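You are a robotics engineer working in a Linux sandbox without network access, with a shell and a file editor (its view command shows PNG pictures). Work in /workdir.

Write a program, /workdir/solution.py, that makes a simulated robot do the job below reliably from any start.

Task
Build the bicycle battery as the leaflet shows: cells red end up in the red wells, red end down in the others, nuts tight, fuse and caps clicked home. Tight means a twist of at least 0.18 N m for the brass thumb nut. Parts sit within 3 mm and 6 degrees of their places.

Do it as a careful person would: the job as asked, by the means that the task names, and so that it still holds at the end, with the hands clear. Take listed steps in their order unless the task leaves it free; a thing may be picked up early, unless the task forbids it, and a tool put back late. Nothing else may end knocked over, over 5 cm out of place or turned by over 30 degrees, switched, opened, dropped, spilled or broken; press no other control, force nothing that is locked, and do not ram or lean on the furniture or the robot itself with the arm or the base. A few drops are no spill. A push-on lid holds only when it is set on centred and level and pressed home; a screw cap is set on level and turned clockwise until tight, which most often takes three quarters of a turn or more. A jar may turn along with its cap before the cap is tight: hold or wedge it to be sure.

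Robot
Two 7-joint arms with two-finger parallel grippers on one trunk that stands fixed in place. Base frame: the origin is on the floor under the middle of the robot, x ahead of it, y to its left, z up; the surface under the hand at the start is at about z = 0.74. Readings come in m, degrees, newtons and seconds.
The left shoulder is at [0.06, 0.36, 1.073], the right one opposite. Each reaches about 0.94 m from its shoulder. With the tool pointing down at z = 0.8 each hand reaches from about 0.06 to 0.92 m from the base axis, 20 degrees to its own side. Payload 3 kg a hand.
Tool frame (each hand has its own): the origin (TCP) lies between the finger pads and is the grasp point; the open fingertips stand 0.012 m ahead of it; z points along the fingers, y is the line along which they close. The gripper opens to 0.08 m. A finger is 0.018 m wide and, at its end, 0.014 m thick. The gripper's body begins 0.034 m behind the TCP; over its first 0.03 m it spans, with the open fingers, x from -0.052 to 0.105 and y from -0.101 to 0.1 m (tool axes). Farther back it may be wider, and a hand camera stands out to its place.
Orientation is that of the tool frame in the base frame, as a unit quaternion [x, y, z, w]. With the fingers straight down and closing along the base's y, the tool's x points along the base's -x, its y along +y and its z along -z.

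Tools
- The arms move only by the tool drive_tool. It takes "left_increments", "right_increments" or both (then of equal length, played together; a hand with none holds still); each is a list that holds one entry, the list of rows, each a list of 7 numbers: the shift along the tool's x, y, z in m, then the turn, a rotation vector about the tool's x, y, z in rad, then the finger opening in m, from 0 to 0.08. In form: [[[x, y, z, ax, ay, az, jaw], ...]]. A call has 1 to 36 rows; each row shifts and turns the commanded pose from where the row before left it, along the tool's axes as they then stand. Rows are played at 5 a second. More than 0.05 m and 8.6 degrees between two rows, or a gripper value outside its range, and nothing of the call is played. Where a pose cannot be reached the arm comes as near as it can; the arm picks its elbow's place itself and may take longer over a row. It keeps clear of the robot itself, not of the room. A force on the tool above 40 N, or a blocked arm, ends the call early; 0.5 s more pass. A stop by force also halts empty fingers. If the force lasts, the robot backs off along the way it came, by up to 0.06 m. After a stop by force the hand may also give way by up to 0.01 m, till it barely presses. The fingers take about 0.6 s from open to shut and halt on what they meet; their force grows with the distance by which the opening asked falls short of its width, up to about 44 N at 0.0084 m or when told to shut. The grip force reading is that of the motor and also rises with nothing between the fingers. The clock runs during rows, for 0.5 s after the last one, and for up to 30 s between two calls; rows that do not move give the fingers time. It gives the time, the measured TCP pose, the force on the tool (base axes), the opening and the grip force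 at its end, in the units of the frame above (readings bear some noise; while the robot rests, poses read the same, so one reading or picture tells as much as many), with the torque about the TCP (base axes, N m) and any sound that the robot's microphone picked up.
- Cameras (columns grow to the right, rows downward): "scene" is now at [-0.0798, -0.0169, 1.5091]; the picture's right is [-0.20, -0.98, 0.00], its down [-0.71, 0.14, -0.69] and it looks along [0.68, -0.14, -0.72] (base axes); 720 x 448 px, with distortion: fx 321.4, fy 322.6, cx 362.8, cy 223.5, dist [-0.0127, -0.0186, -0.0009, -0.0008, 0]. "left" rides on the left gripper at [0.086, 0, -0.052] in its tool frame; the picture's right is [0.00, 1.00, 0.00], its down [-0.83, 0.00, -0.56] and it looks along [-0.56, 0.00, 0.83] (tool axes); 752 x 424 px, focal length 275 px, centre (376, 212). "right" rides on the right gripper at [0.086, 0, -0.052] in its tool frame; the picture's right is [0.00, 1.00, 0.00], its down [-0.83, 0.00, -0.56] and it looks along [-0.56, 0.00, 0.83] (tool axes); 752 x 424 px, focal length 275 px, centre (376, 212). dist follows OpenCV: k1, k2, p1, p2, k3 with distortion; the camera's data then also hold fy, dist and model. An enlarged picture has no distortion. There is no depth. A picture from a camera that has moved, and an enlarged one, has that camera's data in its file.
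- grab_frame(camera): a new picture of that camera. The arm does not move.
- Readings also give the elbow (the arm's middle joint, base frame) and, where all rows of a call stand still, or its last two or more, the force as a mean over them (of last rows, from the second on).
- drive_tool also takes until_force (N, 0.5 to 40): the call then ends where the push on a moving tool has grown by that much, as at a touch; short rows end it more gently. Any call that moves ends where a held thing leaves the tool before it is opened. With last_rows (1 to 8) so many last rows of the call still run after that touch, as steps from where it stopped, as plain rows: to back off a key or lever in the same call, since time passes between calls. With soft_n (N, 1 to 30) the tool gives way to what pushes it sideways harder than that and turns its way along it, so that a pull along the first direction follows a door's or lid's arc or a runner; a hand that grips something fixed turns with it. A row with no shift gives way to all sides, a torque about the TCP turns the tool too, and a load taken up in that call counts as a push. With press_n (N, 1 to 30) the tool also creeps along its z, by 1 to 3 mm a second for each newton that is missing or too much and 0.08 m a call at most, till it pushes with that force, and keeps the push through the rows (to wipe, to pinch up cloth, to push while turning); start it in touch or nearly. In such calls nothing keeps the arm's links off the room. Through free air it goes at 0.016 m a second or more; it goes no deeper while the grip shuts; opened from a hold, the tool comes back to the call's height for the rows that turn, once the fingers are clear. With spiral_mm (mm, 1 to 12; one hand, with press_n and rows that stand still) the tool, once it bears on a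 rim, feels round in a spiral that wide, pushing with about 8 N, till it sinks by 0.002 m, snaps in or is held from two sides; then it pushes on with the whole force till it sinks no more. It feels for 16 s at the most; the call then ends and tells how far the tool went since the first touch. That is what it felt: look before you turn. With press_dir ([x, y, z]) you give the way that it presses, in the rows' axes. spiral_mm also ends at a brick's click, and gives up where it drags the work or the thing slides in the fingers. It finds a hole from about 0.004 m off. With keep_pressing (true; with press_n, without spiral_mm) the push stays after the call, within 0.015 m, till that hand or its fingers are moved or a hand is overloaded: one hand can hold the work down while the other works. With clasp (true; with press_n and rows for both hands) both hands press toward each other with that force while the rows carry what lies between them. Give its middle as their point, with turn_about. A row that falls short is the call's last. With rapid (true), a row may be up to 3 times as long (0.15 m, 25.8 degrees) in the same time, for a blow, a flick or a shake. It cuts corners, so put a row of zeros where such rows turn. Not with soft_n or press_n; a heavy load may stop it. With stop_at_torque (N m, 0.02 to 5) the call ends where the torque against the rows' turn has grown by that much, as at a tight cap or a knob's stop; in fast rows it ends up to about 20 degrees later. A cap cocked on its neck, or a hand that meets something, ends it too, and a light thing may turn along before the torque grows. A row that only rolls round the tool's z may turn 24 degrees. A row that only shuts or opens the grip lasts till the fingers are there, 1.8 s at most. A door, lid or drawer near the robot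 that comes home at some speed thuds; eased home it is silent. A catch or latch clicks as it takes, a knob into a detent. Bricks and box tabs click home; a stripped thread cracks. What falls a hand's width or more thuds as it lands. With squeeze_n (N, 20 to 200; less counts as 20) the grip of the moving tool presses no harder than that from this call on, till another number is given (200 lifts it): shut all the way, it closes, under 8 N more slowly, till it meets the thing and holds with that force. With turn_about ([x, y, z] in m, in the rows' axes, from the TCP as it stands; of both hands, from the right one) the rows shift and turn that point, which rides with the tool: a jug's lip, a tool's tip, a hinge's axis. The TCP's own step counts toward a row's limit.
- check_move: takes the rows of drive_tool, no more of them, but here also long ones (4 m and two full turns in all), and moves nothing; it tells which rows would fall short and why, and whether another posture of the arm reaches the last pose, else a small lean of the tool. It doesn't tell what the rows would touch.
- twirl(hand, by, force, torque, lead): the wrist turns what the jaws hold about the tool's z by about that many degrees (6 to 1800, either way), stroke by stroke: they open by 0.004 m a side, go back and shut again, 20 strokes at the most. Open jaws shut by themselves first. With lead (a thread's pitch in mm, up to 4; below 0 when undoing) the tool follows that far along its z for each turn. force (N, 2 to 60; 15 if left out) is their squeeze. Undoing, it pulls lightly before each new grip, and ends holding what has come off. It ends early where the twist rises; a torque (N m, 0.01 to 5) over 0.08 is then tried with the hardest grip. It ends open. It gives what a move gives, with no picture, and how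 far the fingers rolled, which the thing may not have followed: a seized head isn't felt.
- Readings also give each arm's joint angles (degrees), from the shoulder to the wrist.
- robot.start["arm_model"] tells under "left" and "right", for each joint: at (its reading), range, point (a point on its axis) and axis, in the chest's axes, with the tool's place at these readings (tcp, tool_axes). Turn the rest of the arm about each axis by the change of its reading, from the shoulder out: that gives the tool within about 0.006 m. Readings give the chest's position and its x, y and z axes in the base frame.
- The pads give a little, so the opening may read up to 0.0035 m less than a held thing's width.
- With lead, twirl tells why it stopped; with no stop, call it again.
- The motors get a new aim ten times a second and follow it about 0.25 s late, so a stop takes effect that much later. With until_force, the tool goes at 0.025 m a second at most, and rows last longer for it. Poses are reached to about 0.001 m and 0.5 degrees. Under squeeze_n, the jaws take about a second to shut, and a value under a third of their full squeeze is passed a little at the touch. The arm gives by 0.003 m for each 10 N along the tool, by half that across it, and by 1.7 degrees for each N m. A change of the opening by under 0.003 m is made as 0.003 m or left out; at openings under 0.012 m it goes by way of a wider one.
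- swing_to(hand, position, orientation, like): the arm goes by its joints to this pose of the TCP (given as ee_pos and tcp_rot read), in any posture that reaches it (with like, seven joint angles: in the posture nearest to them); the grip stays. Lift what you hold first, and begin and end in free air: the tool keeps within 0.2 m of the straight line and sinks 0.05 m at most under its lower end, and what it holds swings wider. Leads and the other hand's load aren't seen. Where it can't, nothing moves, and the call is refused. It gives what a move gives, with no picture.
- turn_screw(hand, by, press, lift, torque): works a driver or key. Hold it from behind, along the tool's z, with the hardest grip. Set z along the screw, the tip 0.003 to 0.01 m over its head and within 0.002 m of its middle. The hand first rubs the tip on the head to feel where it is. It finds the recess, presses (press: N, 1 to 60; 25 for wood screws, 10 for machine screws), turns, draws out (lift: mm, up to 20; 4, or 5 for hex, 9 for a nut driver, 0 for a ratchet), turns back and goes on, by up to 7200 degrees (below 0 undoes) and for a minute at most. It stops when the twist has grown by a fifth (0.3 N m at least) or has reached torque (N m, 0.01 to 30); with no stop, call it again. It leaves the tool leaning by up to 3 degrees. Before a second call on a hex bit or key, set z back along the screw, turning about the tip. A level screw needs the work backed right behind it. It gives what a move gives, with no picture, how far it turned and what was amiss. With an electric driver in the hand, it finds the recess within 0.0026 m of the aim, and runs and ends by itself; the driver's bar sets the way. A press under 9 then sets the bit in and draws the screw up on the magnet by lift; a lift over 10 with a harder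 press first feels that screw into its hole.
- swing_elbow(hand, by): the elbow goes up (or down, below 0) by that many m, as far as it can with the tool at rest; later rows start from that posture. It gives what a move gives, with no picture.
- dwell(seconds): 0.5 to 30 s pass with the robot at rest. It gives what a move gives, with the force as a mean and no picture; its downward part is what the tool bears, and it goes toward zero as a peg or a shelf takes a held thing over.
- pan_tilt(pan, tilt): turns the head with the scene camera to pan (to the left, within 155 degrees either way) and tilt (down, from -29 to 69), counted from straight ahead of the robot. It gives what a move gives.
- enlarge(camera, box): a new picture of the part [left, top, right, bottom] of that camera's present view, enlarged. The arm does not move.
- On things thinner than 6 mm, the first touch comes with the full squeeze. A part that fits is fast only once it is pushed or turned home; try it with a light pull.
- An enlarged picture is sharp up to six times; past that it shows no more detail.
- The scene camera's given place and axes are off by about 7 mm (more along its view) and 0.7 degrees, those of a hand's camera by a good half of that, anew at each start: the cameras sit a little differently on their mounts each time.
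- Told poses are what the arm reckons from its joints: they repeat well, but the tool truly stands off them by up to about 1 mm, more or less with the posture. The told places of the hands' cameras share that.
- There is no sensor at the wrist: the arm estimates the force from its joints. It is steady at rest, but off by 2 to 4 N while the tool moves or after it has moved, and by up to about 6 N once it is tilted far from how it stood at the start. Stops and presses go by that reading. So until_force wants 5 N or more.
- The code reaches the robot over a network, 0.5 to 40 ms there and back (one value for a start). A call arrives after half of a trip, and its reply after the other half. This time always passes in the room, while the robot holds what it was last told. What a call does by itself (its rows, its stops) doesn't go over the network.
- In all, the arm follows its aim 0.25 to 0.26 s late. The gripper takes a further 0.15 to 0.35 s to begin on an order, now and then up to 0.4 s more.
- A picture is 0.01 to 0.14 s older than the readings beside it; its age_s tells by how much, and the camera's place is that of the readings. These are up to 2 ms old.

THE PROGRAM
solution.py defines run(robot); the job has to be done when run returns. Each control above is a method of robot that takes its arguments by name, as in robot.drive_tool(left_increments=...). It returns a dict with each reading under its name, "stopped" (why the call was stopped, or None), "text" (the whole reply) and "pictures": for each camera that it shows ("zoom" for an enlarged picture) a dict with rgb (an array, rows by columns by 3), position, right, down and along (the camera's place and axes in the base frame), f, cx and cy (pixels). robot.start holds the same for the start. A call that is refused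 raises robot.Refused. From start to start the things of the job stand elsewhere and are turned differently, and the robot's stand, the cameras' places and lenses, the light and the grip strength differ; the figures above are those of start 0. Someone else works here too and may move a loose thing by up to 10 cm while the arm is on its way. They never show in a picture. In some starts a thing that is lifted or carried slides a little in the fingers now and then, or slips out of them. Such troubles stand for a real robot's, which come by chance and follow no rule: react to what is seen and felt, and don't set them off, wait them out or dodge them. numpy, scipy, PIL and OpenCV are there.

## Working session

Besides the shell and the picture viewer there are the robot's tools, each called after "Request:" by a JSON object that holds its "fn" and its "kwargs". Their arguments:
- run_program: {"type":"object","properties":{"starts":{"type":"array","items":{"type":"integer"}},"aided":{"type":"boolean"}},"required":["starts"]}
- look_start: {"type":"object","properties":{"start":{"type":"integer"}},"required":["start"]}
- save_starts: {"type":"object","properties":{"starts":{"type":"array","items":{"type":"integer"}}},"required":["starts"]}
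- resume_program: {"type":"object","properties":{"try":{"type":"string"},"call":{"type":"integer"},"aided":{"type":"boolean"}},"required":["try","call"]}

Start 0 reads:
time_s: 0.0
left_ee_pos: [0.5146, 0.086, 1.0002]
left_tcp_rot: [0.0, 1.0, 0.0, -0.001]
left_contact_force: [0.0, 0.0, 0.0]
left_ft_torque: [0.0, 0.0, 0.0]
left_gripper_width: 0.0799
left_gripper_force: 0.0
left_joint angles: [25.9, 2.0, 5.3, 127.2, -0.2, 50.9, 31.3]
left_elbow: [0.1399, 0.3129, 1.386]
right_ee_pos: [0.5532, -0.4071, 1.0154]
right_tcp_rot: [0.0, 1.0, 0.0, 0.0]
right_contact_force: [0.0, 0.0, 0.0]
right_ft_torque: [0.0, 0.0, 0.0]
right_gripper_width: 0.0799
right_gripper_force: 0.1
right_joint angles: [-6.7, -5.0, 1.2, 133.2, 0.2, 51.8, -5.6]
right_elbow: [0.114, -0.3649, 1.3951]
chest position: [-0.0001, -0.0002, 1.073]
chest axes: [[1.0, 0.0004, 0.0], [-0.0004, 1.0, 0.0], [0.0, 0.0, 1.0]]
head pan, tilt: [-11.3, 46.4]
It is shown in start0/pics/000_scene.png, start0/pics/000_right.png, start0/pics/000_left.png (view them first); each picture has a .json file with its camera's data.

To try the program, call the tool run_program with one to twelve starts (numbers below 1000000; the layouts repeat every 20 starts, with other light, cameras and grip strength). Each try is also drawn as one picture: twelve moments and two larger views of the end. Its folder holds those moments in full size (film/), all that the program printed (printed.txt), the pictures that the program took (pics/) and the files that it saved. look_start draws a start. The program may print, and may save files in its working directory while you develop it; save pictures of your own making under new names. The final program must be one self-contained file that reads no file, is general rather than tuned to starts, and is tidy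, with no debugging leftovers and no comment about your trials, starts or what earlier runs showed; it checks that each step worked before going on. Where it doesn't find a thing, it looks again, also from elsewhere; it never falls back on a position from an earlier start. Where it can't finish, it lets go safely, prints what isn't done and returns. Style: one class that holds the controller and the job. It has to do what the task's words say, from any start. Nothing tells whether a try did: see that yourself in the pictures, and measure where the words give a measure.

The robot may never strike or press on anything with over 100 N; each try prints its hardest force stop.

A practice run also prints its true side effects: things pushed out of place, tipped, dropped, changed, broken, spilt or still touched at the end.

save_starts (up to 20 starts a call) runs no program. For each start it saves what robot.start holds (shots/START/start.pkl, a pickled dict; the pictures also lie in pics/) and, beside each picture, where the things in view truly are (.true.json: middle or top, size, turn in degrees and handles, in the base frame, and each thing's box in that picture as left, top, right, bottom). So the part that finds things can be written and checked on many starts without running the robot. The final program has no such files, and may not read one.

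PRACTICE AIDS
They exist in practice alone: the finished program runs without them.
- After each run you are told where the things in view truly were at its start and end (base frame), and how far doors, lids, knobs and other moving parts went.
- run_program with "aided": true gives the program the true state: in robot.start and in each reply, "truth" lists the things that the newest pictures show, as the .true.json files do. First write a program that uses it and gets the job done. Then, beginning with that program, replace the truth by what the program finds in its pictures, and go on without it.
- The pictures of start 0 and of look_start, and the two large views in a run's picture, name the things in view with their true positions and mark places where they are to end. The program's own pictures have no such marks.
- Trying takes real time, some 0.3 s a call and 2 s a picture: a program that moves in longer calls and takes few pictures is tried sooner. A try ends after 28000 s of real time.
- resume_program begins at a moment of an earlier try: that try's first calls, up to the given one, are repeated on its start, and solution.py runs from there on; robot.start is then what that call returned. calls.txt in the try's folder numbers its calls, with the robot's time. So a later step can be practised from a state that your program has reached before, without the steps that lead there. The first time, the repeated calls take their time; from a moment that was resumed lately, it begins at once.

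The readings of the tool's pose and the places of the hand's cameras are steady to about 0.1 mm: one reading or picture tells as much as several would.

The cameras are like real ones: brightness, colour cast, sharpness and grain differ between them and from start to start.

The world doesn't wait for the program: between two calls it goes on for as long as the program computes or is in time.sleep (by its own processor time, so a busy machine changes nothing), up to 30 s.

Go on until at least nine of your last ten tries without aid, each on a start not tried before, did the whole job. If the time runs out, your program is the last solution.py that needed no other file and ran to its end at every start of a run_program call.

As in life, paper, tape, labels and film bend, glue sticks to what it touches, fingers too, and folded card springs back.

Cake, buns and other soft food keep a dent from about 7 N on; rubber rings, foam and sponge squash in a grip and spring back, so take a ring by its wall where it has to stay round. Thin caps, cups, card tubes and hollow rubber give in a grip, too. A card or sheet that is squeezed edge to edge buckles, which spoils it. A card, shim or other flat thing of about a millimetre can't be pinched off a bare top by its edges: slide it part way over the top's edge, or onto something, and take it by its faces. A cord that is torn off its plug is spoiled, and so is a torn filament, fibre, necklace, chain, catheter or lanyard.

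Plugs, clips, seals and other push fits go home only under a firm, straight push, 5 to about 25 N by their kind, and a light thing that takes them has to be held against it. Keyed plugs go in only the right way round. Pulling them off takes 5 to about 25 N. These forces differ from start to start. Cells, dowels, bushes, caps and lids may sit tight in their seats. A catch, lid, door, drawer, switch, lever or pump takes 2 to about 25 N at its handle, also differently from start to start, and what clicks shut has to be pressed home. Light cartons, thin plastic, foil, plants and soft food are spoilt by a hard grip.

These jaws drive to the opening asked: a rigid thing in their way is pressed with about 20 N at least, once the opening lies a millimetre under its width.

```bash
cd /workdir; ls -laR . | head -50; cat start0/pics/*.json; nproc; free -g; python3 -c "import cv2, scipy, numpy; print(cv2.__version__, scipy.__version__, numpy.__version__)"; pip list 2>/dev/null
```

```text
.:
total 16
drwxr-xr-x  4 agent agent 4096 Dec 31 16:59 .
drwxr-xr-x 22 root  root  4096 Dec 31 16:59 ..
drwxr-xr-x  2 agent agent 4096 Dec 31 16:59 pics
drwxr-xr-x  3 agent agent 4096 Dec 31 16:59 start0

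./pics:
total 8
drwxr-xr-x 2 agent agent 4096 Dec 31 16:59 .
drwxr-xr-x 4 agent agent 4096 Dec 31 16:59 ..

./start0:
total 12
drwxr-xr-x 3 agent agent 4096 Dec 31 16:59 .
drwxr-xr-x 4 agent agent 4096 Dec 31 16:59 ..
drwxr-xr-x 2 agent agent 4096 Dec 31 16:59 pics

./start0/pics:
total 1448
drwxr-xr-x 2 agent agent   4096 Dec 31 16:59 .
drwxr-xr-x 3 agent agent   4096 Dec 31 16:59 ..
-rw-r--r-- 1 agent agent    191 Jan  1  1970 000_left.json
-rw-r--r-- 1 agent agent 421104 Jan  1  1970 000_left.png
-rw-r--r-- 1 agent agent    194 Jan  1  1970 000_right.json
-rw-r--r-- 1 agent agent 504141 Jan  1  1970 000_right.png
-rw-r--r-- 1 agent agent    280 Jan  1  1970 000_scene.json
-rw-r--r-- 1 agent agent 530741 Jan  1  1970 000_scene.png
{"position": [0.4289, 0.0862, 1.0515], "right": [-0.0004, 1.0, 0.0005], "down": [0.8279, 0.0, 0.5609], "along": [0.5609, 0.0006, -0.8279], "f": 275.0, "cx": 376.0, "cy": 212.0, "age_s": 0.03}{"position": [0.4672, -0.4079, 1.0669], "right": [0.0003, 1.0, 0.0001], "down": [0.8274, -0.0003, 0.5616], "along": [0.5616, -0.0, -0.8274], "f": 275.0, "cx": 376.0, "cy": 212.0, "age_s": 0.037}{"position": [-0.0798, -0.0169, 1.5091], "right": [-0.1963, -0.9805, 0.0], "down": [-0.71, 0.1422, -0.6897], "along": [0.6763, -0.1354, -0.7241], "f": 321.4, "cx": 362.8, "cy": 223.5, "fy": 322.6, "dist": [-0.0127, -0.0186, -0.0009, -0.0008, 0], "model": "radial", "age_s": 0.029}2
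               total        used        free      shared  buff/cache   available
Mem:               3           0           3           0           0           3
Swap:              0           0           0
4.12.0 1.16.1 2.3.5
```

View /workdir/start0/pics/000_scene.png

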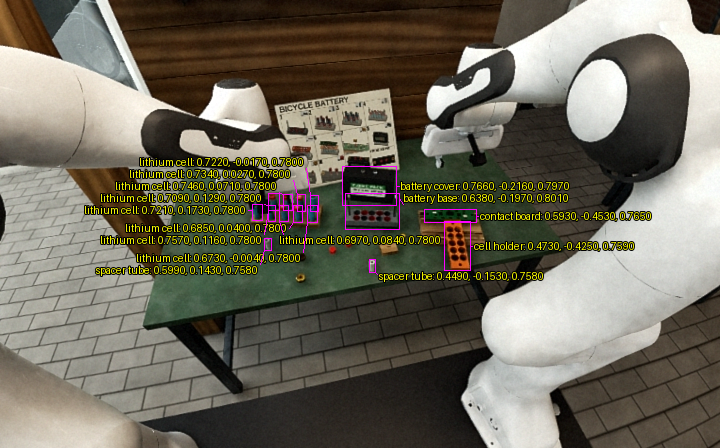

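View /workdir/start0/pics/000_right.png

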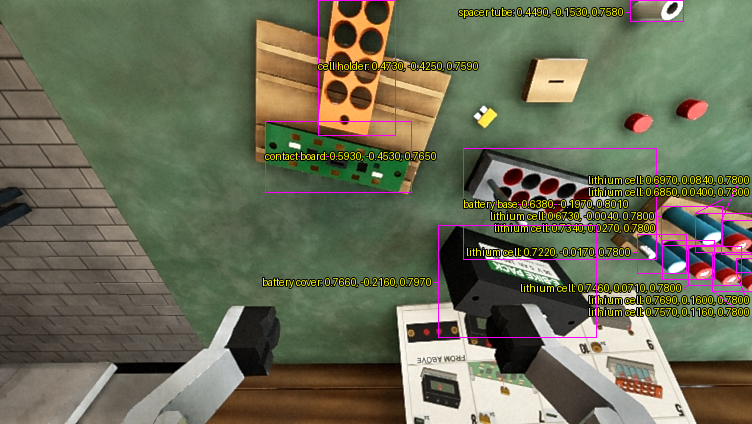

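View /workdir/start0/pics/000_left.png

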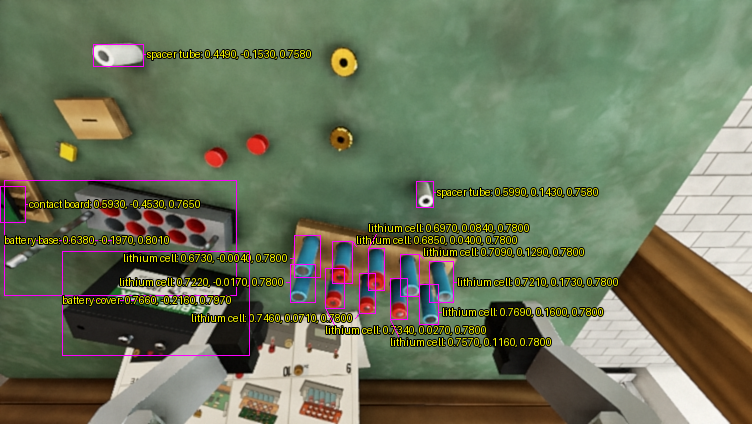

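Request:
{"fn": "save_starts", "kwargs": {"starts": [0,1,2,3,4,5,6,7,8,9,10,11,12,13,14,15,16,17,18,19]}}

```text
shots/0: start.pkl, pics/000_scene.true.json, pics/000_right.true.json, pics/000_left.true.json
shots/1: start.pkl, pics/000_scene.true.json, pics/000_right.true.json, pics/000_left.true.json
shots/2: start.pkl, pics/000_scene.true.json, pics/000_right.true.json, pics/000_left.true.json
shots/3: start.pkl, pics/000_scene.true.json, pics/000_right.true.json, pics/000_left.true.json
shots/4: start.pkl, pics/000_scene.true.json, pics/000_right.true.json, pics/000_left.true.json
shots/5: start.pkl, 
shots/6: start.pkl, pics/000_scene.true.json, pics/000_right.true.json, pics/000_left.true.json
shots/7: start.pkl, pics/000_scene.true.json, pics/000_right.true.json, pics/000_left.true.json
shots/8: start.pkl, pics/000_scene.true.json, pics/000_right.true.json, pics/000_left.true.json
shots/9: start.pkl, pics/000_scene.true.json, pics/000_right.true.json, pics/000_left.true.json
shots/10: start.pkl, pics/000_scene.true.json, pics/000_right.true.json, pics/000_left.true.json
shots/11: start.pkl, pics/000_scene.true.json, pics/000_right.true.json, pics/000_left.true.json
shots/12: start.pkl, pics/000_scene.true.json, pics/000_right.true.json, pics/000_left.true.json
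shots/13: start.pkl, 
shots/14: start.pkl, pics/000_scene.true.json, pics/000_right.true.json, pics/000_left.true.json
shots/15: start.pkl, 
shots/16: start.pkl, pics/000_scene.true.json, pics/000_right.true.json, pics/000_left.true.json
shots/17: start.pkl, 
shots/18: start.pkl, pics/000_scene.true.json, pics/000_right.true.json, pics/000_left.true.json
shots/19: start.pkl, pics/000_scene.true.json, pics/000_right.true.json, pics/000_left.true.json
```

```bash
cd /workdir; cat > solution.py <<'EOF'
import numpy as np
from PIL import Image
def run(robot):
    s = robot.start
    print({k:(v if k not in('pictures',) else list(v)) for k,v in s.items()})
    print([m for m in dir(robot) if not m.startswith('_')])
    r = robot.enlarge(camera="scene", box=[270,85,400,195])
    print(r['text'])
    print({k:(v if k!='rgb' else v.shape) for k,v in r['pictures']['zoom'].items()})
    r = robot.enlarge(camera="scene", box=[270,85,340,145])
    r = robot.enlarge(camera="scene", box=[330,85,400,145])
    r = robot.enlarge(camera="scene", box=[270,130,340,195])
    r = robot.enlarge(camera="scene", box=[330,130,400,195])
    r = robot.enlarge(camera="scene", box=[330,160,420,240])
    r = robot.enlarge(camera="scene", box=[240,160,490,300])
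EOF
```

```text
(no output)
```

Request:
{"fn": "run_program", "kwargs": {"starts": [0], "aided": true}}

```text
start 0: the program ran to its end; ended at 0 s after 7 calls; force stops 0; side effects: none; picture: runs/002_start0/film.png
truly, at the start (base frame, m): battery base middle [0.638, -0.197, 0.801], turned -105.0 degrees; lithium cell middle [0.685, 0.04, 0.78], turned -105.0 degrees; lithium cell middle [0.721, 0.173, 0.78], turned -105.0 degrees; lithium cell middle [0.746, 0.071, 0.78], turned -105.0 degrees; lithium cell middle [0.709, 0.129, 0.78], turned -105.0 degrees; lithium cell middle [0.734, 0.027, 0.78], turned -105.0 degrees; lithium cell middle [0.769, 0.16, 0.78], turned -105.0 degrees; lithium cell middle [0.697, 0.084, 0.78], turned -105.0 degrees; lithium cell middle [0.722, -0.017, 0.78], turned -105.0 degrees; lithium cell middle [0.757, 0.116, 0.78], turned -105.0 degrees; lithium cell middle [0.673, -0.004, 0.78], turned -105.0 degrees; cell holder middle [0.473, -0.425, 0.759], turned -13.0 degrees; contact board middle [0.593, -0.453, 0.765], turned -104.0 degrees; battery cover middle [0.766, -0.216, 0.797], turned 70.0 degrees; spacer tube middle [0.599, 0.143, 0.758], turned -121.0 degrees; spacer tube middle [0.449, -0.153, 0.758], turned -1.0 degrees
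truly, at the end (base frame, m): battery base middle [0.638, -0.197, 0.801], turned -105.0 degrees; lithium cell middle [0.685, 0.04, 0.78], turned -105.0 degrees; lithium cell middle [0.721, 0.173, 0.78], turned -105.0 degrees; lithium cell middle [0.746, 0.071, 0.78], turned -105.0 degrees; lithium cell middle [0.709, 0.129, 0.78], turned -105.0 degrees; lithium cell middle [0.734, 0.027, 0.78], turned -105.0 degrees; lithium cell middle [0.769, 0.16, 0.78], turned -105.0 degrees; lithium cell middle [0.697, 0.084, 0.78], turned -105.0 degrees; lithium cell middle [0.722, -0.017, 0.78], turned -105.0 degrees; lithium cell middle [0.757, 0.116, 0.78], turned -105.0 degrees; lithium cell middle [0.673, -0.004, 0.78], turned -105.0 degrees; cell holder middle [0.473, -0.425, 0.759], turned -13.0 degrees; contact board middle [0.593, -0.453, 0.765], turned -104.0 degrees; battery cover middle [0.766, -0.216, 0.797], turned 70.0 degrees; spacer tube middle [0.599, 0.143, 0.758], turned -121.0 degrees; spacer tube middle [0.449, -0.153, 0.758], turned -1.0 degrees
69, 0.052, 0.012], 'yaw': -13.0, 'tilt': 9, 'foot_top_z': [0.74, 0.779]}, {'name': 'contact board', 'centre': [0.593, -0.453, 0.765], 'size': [0.166, 0.048, 0.016], 'yaw': -104.0, 'tilt': 0, 'foot_top_z': [0.757, 0.773]}, {'name': 'battery cover', 'centre': [0.766, -0.216, 0.797], 'size': [0.176, 0.06, 0.114], 'yaw': 70.0, 'tilt': 0, 'foot_top_z': [0.74, 0.854]}, {'name': 'spacer tube', 'centre': [0.599, 0.143, 0.758], 'size': [0.016, 0.016, 0.036], 'yaw': -121.0, 'tilt': 0, 'foot_top_z': [0.74, 0.776]}, {'name': 'spacer tube', 'centre': [0.449, -0.153, 0.758], 'size': [0.016, 0.016, 0.036], 'yaw': -1.0, 'tilt': 0, 'foot_top_z': [0.74, 0.776]}], 'pictures': ['scene', 'right', 'left'], 'arm_model': {'left': {'at':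 [25.87, 1.99, 5.25, 127.18, -0.23, 50.9, 31.28], 'range': [[-164.0, 164.0], [-99.0, 99.0], [-164.0, 164.0], [6.0, 174.0], [-164.0, 164.0], [-33.0, 179.0], [-209.0, 119.0]], 'point': [[0.06, 0.36, 0.0], [0.06, 0.36, 0.0], [0.0699, 0.3552, 0.3158], [0.1404, 0.3126, 0.313], [0.4397, 0.1313, 0.1344], [0.4397, 0.1313, 0.1344], [0.5148, 0.0857, 0.0273]], 'axis': [[0.0, 0.0, -1.0], [0.4363, 0.8998, 0.0], [-0.0312, 0.0151, -0.9994], [0.5168, 0.8561, -0.0032], [-0.6628, 0.4024, 0.6315], [0.5189, 0.8548, -0.0001], [0.001, -0.0005, 1.0]], 'slides': [False, False, False, False, False, False, False], 'tcp': [0.5147, 0.0858, -0.0727], 'tool_axes': [[-1.0, -0.0004, 0.001], [-0.0004, 1.0, 0.0005], [-0.001, 0.0005, -1.0]]}, 'right': {'at': [-6.67, -5.02, 1.2, 133.23, 0.15, 51.8, -5.58], 'range': [[-164.0, 164.0], [-99.0, 99.0], [-164.0, 164.0], [6.0, 174.0], [-164.0, 164.0], [-33.0, 179.0], [-209.0, 119.0]], 'point': [[0.06, -0.36, 0.0], [0.06, -0.36, 0.0], [0.0325, -0.3568, 0.3148], [0.1143, -0.3646, 0.322], [0.4655, -0.3986, 0.1493], [0.4655, -0.3986, 0.1493], [0.553, -0.4071, 0.0423]], 'axis': [[0.0, 0.0, 1.0], [0.1162, 0.9932, 0.0], [-0.0869, 0.0102, 0.9962], [0.0955, 0.9954, -0.0018], [0.7821, -0.0762, -0.6185], [0.0972, 0.9953, 0.0003], [-0.0002, 0.0003, -1.0]], 'slides': [False, False, False, False, False, False, False], 'tcp': [0.553, -0.4071, -0.0577], 'tool_axes': [[-1.0, 0.0, 0.0002], [0.0, 1.0, 0.0003], [-0.0002, 0.0003, -1.0]]}}}
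['Refused', 'start']
4.09 times; it has an f, cx and cy of its own
{'position': array([-0.0798, -0.0168,  1.5091]), 'right': array([-0.1966, -0.9805,  0.    ]), 'down': array([-0.7099,  0.1423, -0.6897]), 'along': array([ 0.6763, -0.1356, -0.7241]), 'f': 1314.4, 'cx': 473.8, 'cy': 566.1, 'age_s': 0.036, 'rgb': (450, 720, 3)}
```

```bash
cd /workdir; ls -R runs shots/0 shots/5 | head -80; head -c 5000 runs/002_start0/printed.txt; cat shots/0/pics/000_scene.true.json
```

```text
runs:
002_start0

runs/002_start0:
calls.txt
film
film.png
pics
printed.txt
solution.py

runs/002_start0/film:
00_0s.png
01_0s.png
02_0s.png
03_0s.png
04_0s.png
05_0s.png
06_0s.png
07_0s.png
08_0s.png
09_0s.png
10_0s.png
11_0s.png

runs/002_start0/pics:
000_left.json
000_left.png
000_right.json
000_right.png
000_scene.json
000_scene.png
001_zoom.json
001_zoom.png
002_zoom.json
002_zoom.png
003_zoom.json
003_zoom.png
004_zoom.json
004_zoom.png
005_zoom.json
005_zoom.png
006_zoom.json
006_zoom.png
007_zoom.json
007_zoom.png

shots/0:
pics
start.pkl

shots/0/pics:
000_left.json
000_left.png
000_left.true.json
000_right.json
000_right.png
000_right.true.json
000_scene.json
000_scene.png
000_scene.true.json

shots/5:
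pics
start.pkl

shots/5/pics:
000_left.json
000_left.png
000_right.json
000_right.png
000_scene.json
000_scene.png
{'stopped': None, 'text': 'time_s: 0.0\nleft_ee_pos: [0.5146, 0.086, 1.0002]\nleft_tcp_rot: [0.0, 1.0, 0.0, -0.001]\nleft_contact_force: [0.0, 0.0, 0.0]\nleft_ft_torque: [0.0, 0.0, 0.0]\nleft_gripper_width: 0.0799\nleft_gripper_force: 0.0\nleft_joint angles: [25.9, 2.0, 5.3, 127.2, -0.2, 50.9, 31.3]\nleft_elbow: [0.1399, 0.3129, 1.386]\nright_ee_pos: [0.5532, -0.4071, 1.0154]\nright_tcp_rot: [0.0, 1.0, 0.0, 0.0]\nright_contact_force: [0.0, 0.0, 0.0]\nright_ft_torque: [0.0, 0.0, 0.0]\nright_gripper_width: 0.0799\nright_gripper_force: 0.1\nright_joint angles: [-6.7, -5.0, 1.2, 133.2, 0.2, 51.8, -5.6]\nright_elbow: [0.114, -0.3649, 1.3951]\nchest position: [-0.0001, -0.0002, 1.073]\nchest axes: [[1.0, 0.0004, 0.0], [-0.0004, 1.0, 0.0], [0.0, 0.0, 1.0]]\nhead pan, tilt: [-11.3, 46.4]', 'time_s': 0.0, 'left_ee_pos': [0.5146, 0.086, 1.0002], 'left_tcp_rot': [0.0, 1.0, 0.0, -0.001], 'left_contact_force': [0.0, 0.0, 0.0], 'left_ft_torque': [0.0, 0.0, 0.0], 'left_gripper_width': 0.0799, 'left_gripper_force': 0.0, 'left_joint angles': [25.9, 2.0, 5.3, 127.2, -0.2, 50.9, 31.3], 'left_elbow': [0.1399, 0.3129, 1.386], 'right_ee_pos': [0.5532, -0.4071, 1.0154], 'right_tcp_rot': [0.0, 1.0, 0.0, 0.0], 'right_contact_force': [0.0, 0.0, 0.0], 'right_ft_torque': [0.0, 0.0, 0.0], 'right_gripper_width': 0.0799, 'right_gripper_force': 0.1, 'right_joint angles': [-6.7, -5.0, 1.2, 133.2, 0.2, 51.8, -5.6], 'right_elbow': [0.114, -0.3649, 1.3951], 'chest position': [-0.0001, -0.0002, 1.073], 'chest axes': [[1.0, 0.0004, 0.0], [-0.0004, 1.0, 0.0], [0.0, 0.0, 1.0]], 'head pan, tilt': [-11.3, 46.4], 'truth': [{'name': 'battery base', 'centre': [0.638, -0.197, 0.801], 'size': [0.176, 0.06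, 0.122], 'yaw': -105.0, 'tilt': 0, 'foot_top_z': [0.74, 0.862]}, {'name': 'lithium cell', 'centre': [0.685, 0.04, 0.78], 'size': [0.021, 0.021, 0.07], 'yaw': -105.0, 'tilt': 0, 'foot_top_z': [0.745, 0.815]}, {'name': 'lithium cell', 'centre': [0.721, 0.173, 0.78], 'size': [0.021, 0.021, 0.07], 'yaw': -105.0, 'tilt': 180, 'foot_top_z': [0.745, 0.815]}, {'name': 'lithium cell', 'centre': [0.746, 0.071, 0.78], 'size': [0.021, 0.021, 0.07], 'yaw': -105.0, 'tilt': 0, 'foot_top_z': [0.745, 0.815]}, {'name': 'lithium cell', 'centre': [0.709, 0.129, 0.78], 'size': [0.021, 0.021, 0.07], 'yaw': -105.0, 'tilt': 180, 'foot_top_z': [0.745, 0.815]}, {'name': 'lithium cell', 'centre': [0.734, 0.027, 0.78], 'size': [0.021, 0.021, 0.07], 'yaw': -105.0, 'tilt': 0, 'foot_top_z': [0.745, 0.815]}, {'name': 'lithium cell', 'centre': [0.769, 0.16, 0.78], 'size': [0.021, 0.021, 0.07], 'yaw': -105.0, 'tilt': 180, 'foot_top_z': [0.745, 0.815]}, {'name': 'lithium cell', 'centre': [0.697, 0.084, 0.78], 'size': [0.021, 0.021, 0.07], 'yaw': -105.0, 'tilt': 0, 'foot_top_z': [0.745, 0.815]}, {'name': 'lithium cell', 'centre': [0.722, -0.017, 0.78], 'size': [0.021, 0.021, 0.07], 'yaw': -105.0, 'tilt': 180, 'foot_top_z': [0.745, 0.815]}, {'name': 'lithium cell', 'centre': [0.757, 0.116, 0.78], 'size': [0.021, 0.021, 0.07], 'yaw': -105.0, 'tilt': 0, 'foot_top_z': [0.745, 0.815]}, {'name': 'lithium cell', 'centre': [0.673, -0.004, 0.78], 'size': [0.021, 0.021, 0.07], 'yaw': -105.0, 'tilt': 180, 'foot_top_z': [0.745, 0.815]}, {'name': 'cell holder', 'centre': [0.473, -0.425, 0.759], 'size': [0.169, 0.052, 0.012], 'yaw': -13.0, 'tilt': 9, 'foot_top_z': [0.74, 0.779]}, {'name': 'contact board', 'centre': [0.593, -0.453, 0.765], 'size': [0.166, 0.048, 0.016], 'yaw': -104.0, 'tilt': 0, 'foot_top_z': [0.757, 0.773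]}, {'name': 'battery cover', 'centre': [0.766, -0.216, 0.797], 'size': [0.176, 0.06, 0.114], 'yaw': 70.0, 'tilt': 0, 'foot_top_z': [0.74, 0.854]}, {'name': 'spacer tube', 'centre': [0.599, 0.143, 0.758], 'size': [0.016, 0.016, 0.036], 'yaw': -121.0, 'tilt': 0, 'foot_top_z': [0.74, 0.776]}, {'name': 'spacer tube', 'centre': [0.449, -0.153, 0.758], 'size': [0.016, 0.016, 0.036], 'yaw': -1.0, 'tilt': 0, 'foot_top_z': [0.74, 0.776]}], 'pictures': ['scene', 'right', 'left'], 'arm_model': {'left': {'at': [25.87, 1.99, 5.25, 127.18, -0.23, 50.9, 31.28], 'range': [[-164.0, 164.0], [-99.0, 99.0], [-164.0, 164.0], [6.0, 174.0], [-164.0, 164.0], [-33.0, 179.0], [-209.0, 119.0]], 'point': [[0.06, 0.36, 0.0], [0.06, 0.36, 0.0], [0.0699, 0.3552, 0.3158], [0.1404, 0.3126, 0.313], [0.4397, 0.1313, 0.1344], [0.4397, 0.1313, 0.1344], [0.5148, 0.0857, 0.0273]], 'axis': [[0.0, 0.0, -1.0], [0.4363, 0.8998, 0.0], [-0.0312, 0.0151, -0.9994], [0.5168, 0.8561, -0.0032], [-0.6628, 0.4024, 0.6315], [0.5189, 0.8548, -0.0001], [0.001, -0.0005, 1.0]], 'slides': [False, False, False, False, False, False, False], 'tcp': [0.5147, 0.0858, -0.0727], 'tool_axes': [[-1.0, -0.0004, 0.001], [-0.0004, 1.0, 0.0005], [-0.001, 0.0005, -1.0]]}, 'right': {'at': [-6.67, -5.02, 1.2, 133.23, 0.15, 51.8, -5.58], 'range': [[-164.0, 164.0], [-99.0, 99.0], [-164.0, 164.0], [6.0, 174.0], [-164.0, 164.0], [-33.0, 179.0], [-209.0, 119.0]], 'point': [[0.06, -0.36, 0.0], [0.06, -0.36, 0.0], [0.0325, -0.3568, 0.3148], [0.1143, -0.3646, 0.32{"time_s": 0.0, "things": [{"name": "battery base", "centre": [0.638, -0.197, 0.801], "size": [0.176, 0.06, 0.122], "yaw": -105.0, "tilt": 0, "foot_top_z": [0.74, 0.862], "box": [345, 193, 399, 229]}, {"name": "lithium cell", "centre": [0.685, 0.04, 0.78], "size": [0.021, 0.021, 0.07], "yaw":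 -105.0, "tilt": 0, "foot_top_z": [0.745, 0.815], "box": [293, 205, 302, 222]}, {"name": "lithium cell", "centre": [0.721, 0.173, 0.78], "size": [0.021, 0.021, 0.07], "yaw": -105.0, "tilt": 180, "foot_top_z": [0.745, 0.815], "box": [252, 204, 262, 220]}, {"name": "lithium cell", "centre": [0.746, 0.071, 0.78], "size": [0.021, 0.021, 0.07], "yaw": -105.0, "tilt": 0, "foot_top_z": [0.745, 0.815], "box": [283, 194, 292, 210]}, {"name": "lithium cell", "centre": [0.709, 0.129, 0.78], "size": [0.021, 0.021, 0.07], "yaw": -105.0, "tilt": 180, "foot_top_z": [0.745, 0.815], "box": [268, 205, 275, 221]}, {"name": "lithium cell", "centre": [0.734, 0.027, 0.78], "size": [0.021, 0.021, 0.07], "yaw": -105.0, "tilt": 0, "foot_top_z": [0.745, 0.815], "box": [297, 194, 305, 211]}, {"name": "lithium cell", "centre": [0.769, 0.16, 0.78], "size": [0.021, 0.021, 0.07], "yaw": -105.0, "tilt": 180, "foot_top_z": [0.745, 0.815]}, {"name": "lithium cell", "centre": [0.697, 0.084, 0.78], "size": [0.021, 0.021, 0.07], "yaw": -105.0, "tilt": 0, "foot_top_z": [0.745, 0.815], "box": [279, 205, 288, 221]}, {"name": "lithium cell", "centre": [0.722, -0.017, 0.78], "size": [0.021, 0.021, 0.07], "yaw": -105.0, "tilt": 180, "foot_top_z": [0.745, 0.815], "box": [310, 195, 318, 211]}, {"name": "lithium cell", "centre": [0.757, 0.116, 0.78], "size": [0.021, 0.021, 0.07], "yaw": -105.0, "tilt": 0, "foot_top_z": [0.745, 0.815], "box": [268, 193, 279, 210]}, {"name": "lithium cell", "centre": [0.673, -0.004, 0.78], "size": [0.021, 0.021, 0.07], "yaw": -105.0, "tilt": 180, "foot_top_z": [0.745, 0.815], "box": [307, 205, 317, 222]}, {"name": "cell holder", "centre": [0.473, -0.425, 0.759], "size": [0.169, 0.052, 0.012], "yaw": -13.0, "tilt": 9, "foot_top_z": [0.74, 0.779], "box": [444, 221, 470, 270]}, {"name":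 "contact board", "centre": [0.593, -0.453, 0.765], "size": [0.166, 0.048, 0.016], "yaw": -104.0, "tilt": 0, "foot_top_z": [0.757, 0.773], "box": [424, 209, 476, 222]}, {"name": "battery cover", "centre": [0.766, -0.216, 0.797], "size": [0.176, 0.06, 0.114], "yaw": 70.0, "tilt": 0, "foot_top_z": [0.74, 0.854], "box": [342, 166, 396, 205]}, {"name": "spacer tube", "centre": [0.599, 0.143, 0.758], "size": [0.016, 0.016, 0.036], "yaw": -121.0, "tilt": 0, "foot_top_z": [0.74, 0.776], "box": [264, 238, 271, 250]}, {"name": "spacer tube", "centre": [0.449, -0.153, 0.758], "size": [0.016, 0.016, 0.036], "yaw": -1.0, "tilt": 0, "foot_top_z": [0.74, 0.776], "box": [369, 259, 375, 272]}]}
```

View /workdir/runs/002_start0/film.png

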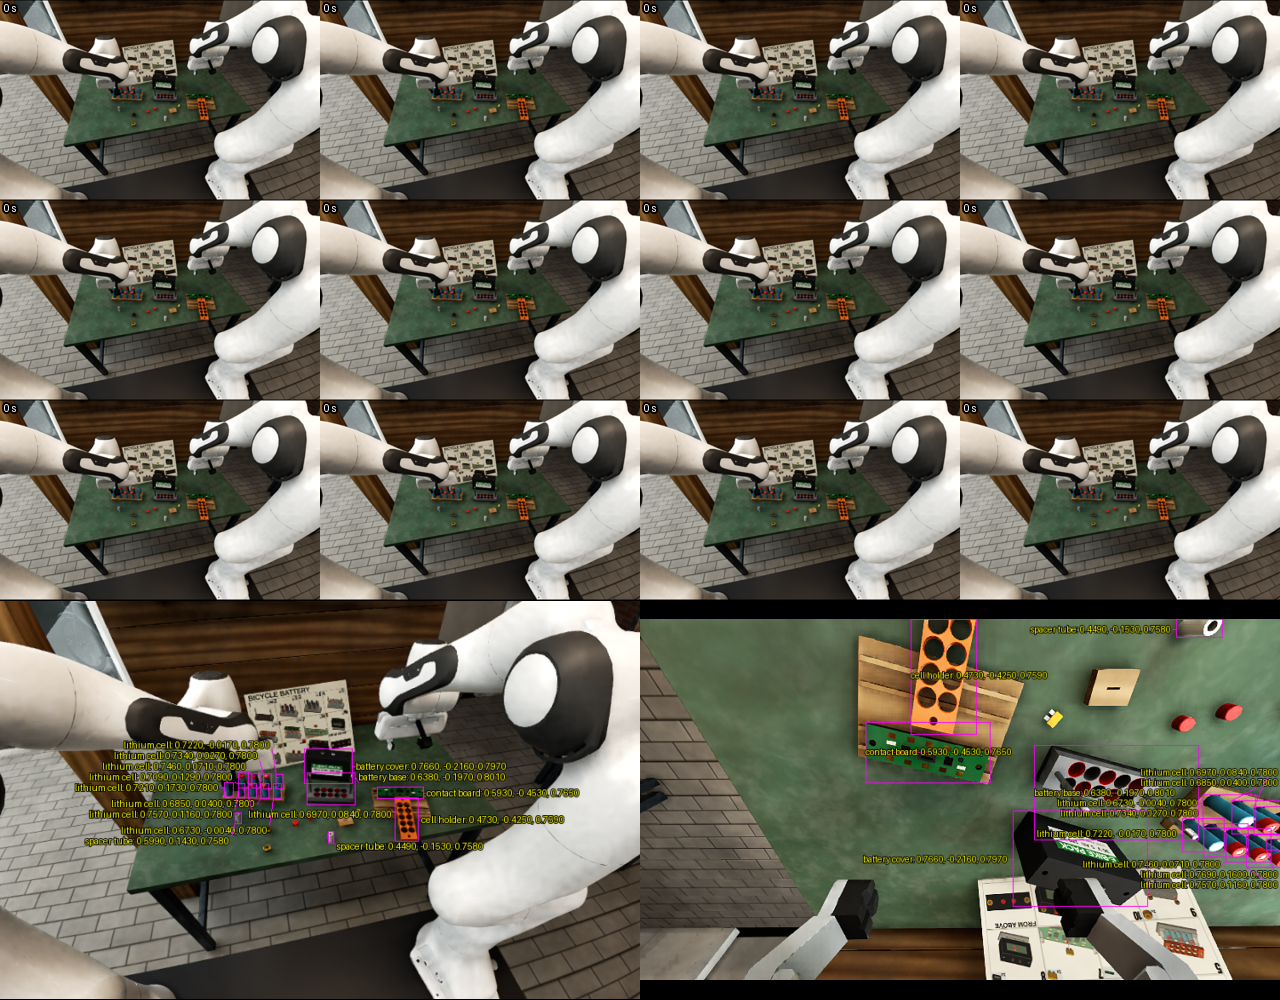

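View /workdir/runs/002_start0/pics/001_zoom.png

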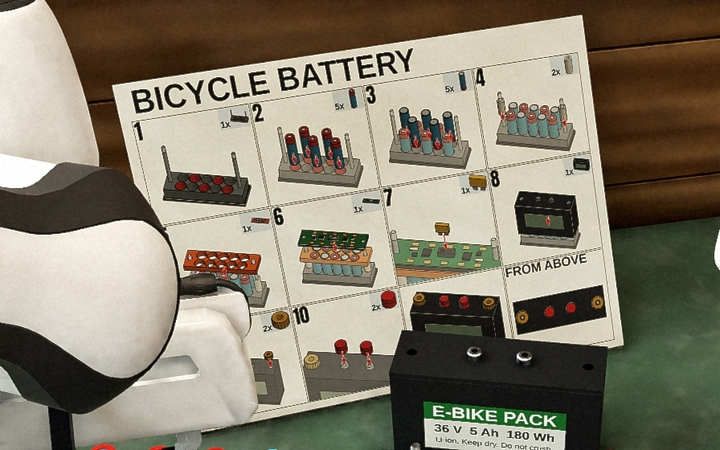

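View /workdir/runs/002_start0/pics/007_zoom.png

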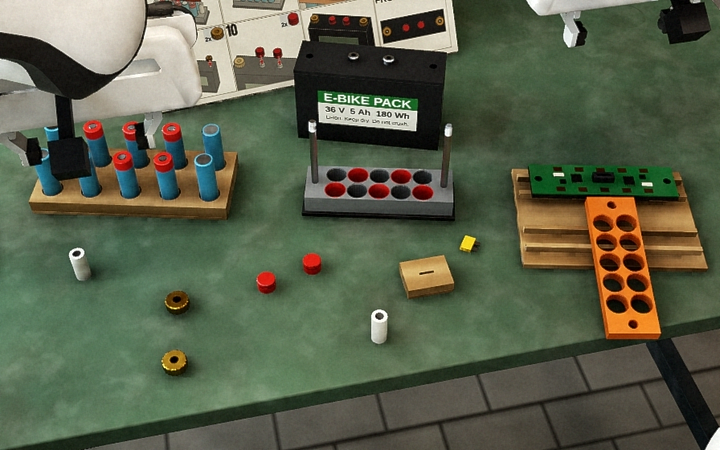

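```bash
cd /workdir; mkdir -p v; python3 -c "
from PIL import Image
ims=[Image.open(f'runs/002_start0/pics/00{i}_zoom.png') for i in (2,3,4,5)]
print([i.size for i in ims])
W=Image.new('RGB',(1440,900))
for k,i in enumerate(ims): W.paste(i,((k%2)*720,(k//2)*450))
W.save('v/a.png')
for g in range(2):
  W=Image.new('RGB',(1800,1400))
  for k in range(10):
    s=g*10+k
    i=Image.open(f'shots/{s}/pics/000_scene.png').crop((180,90,540,330)).resize((600,400),Image.LANCZOS)
    W.paste(i,((k%3)*600,(k//3)*350))
  W.save(f'v/s{g}.png')
"
```

```text
[(720, 450), (720, 450), (720, 450), (720, 450)]
```

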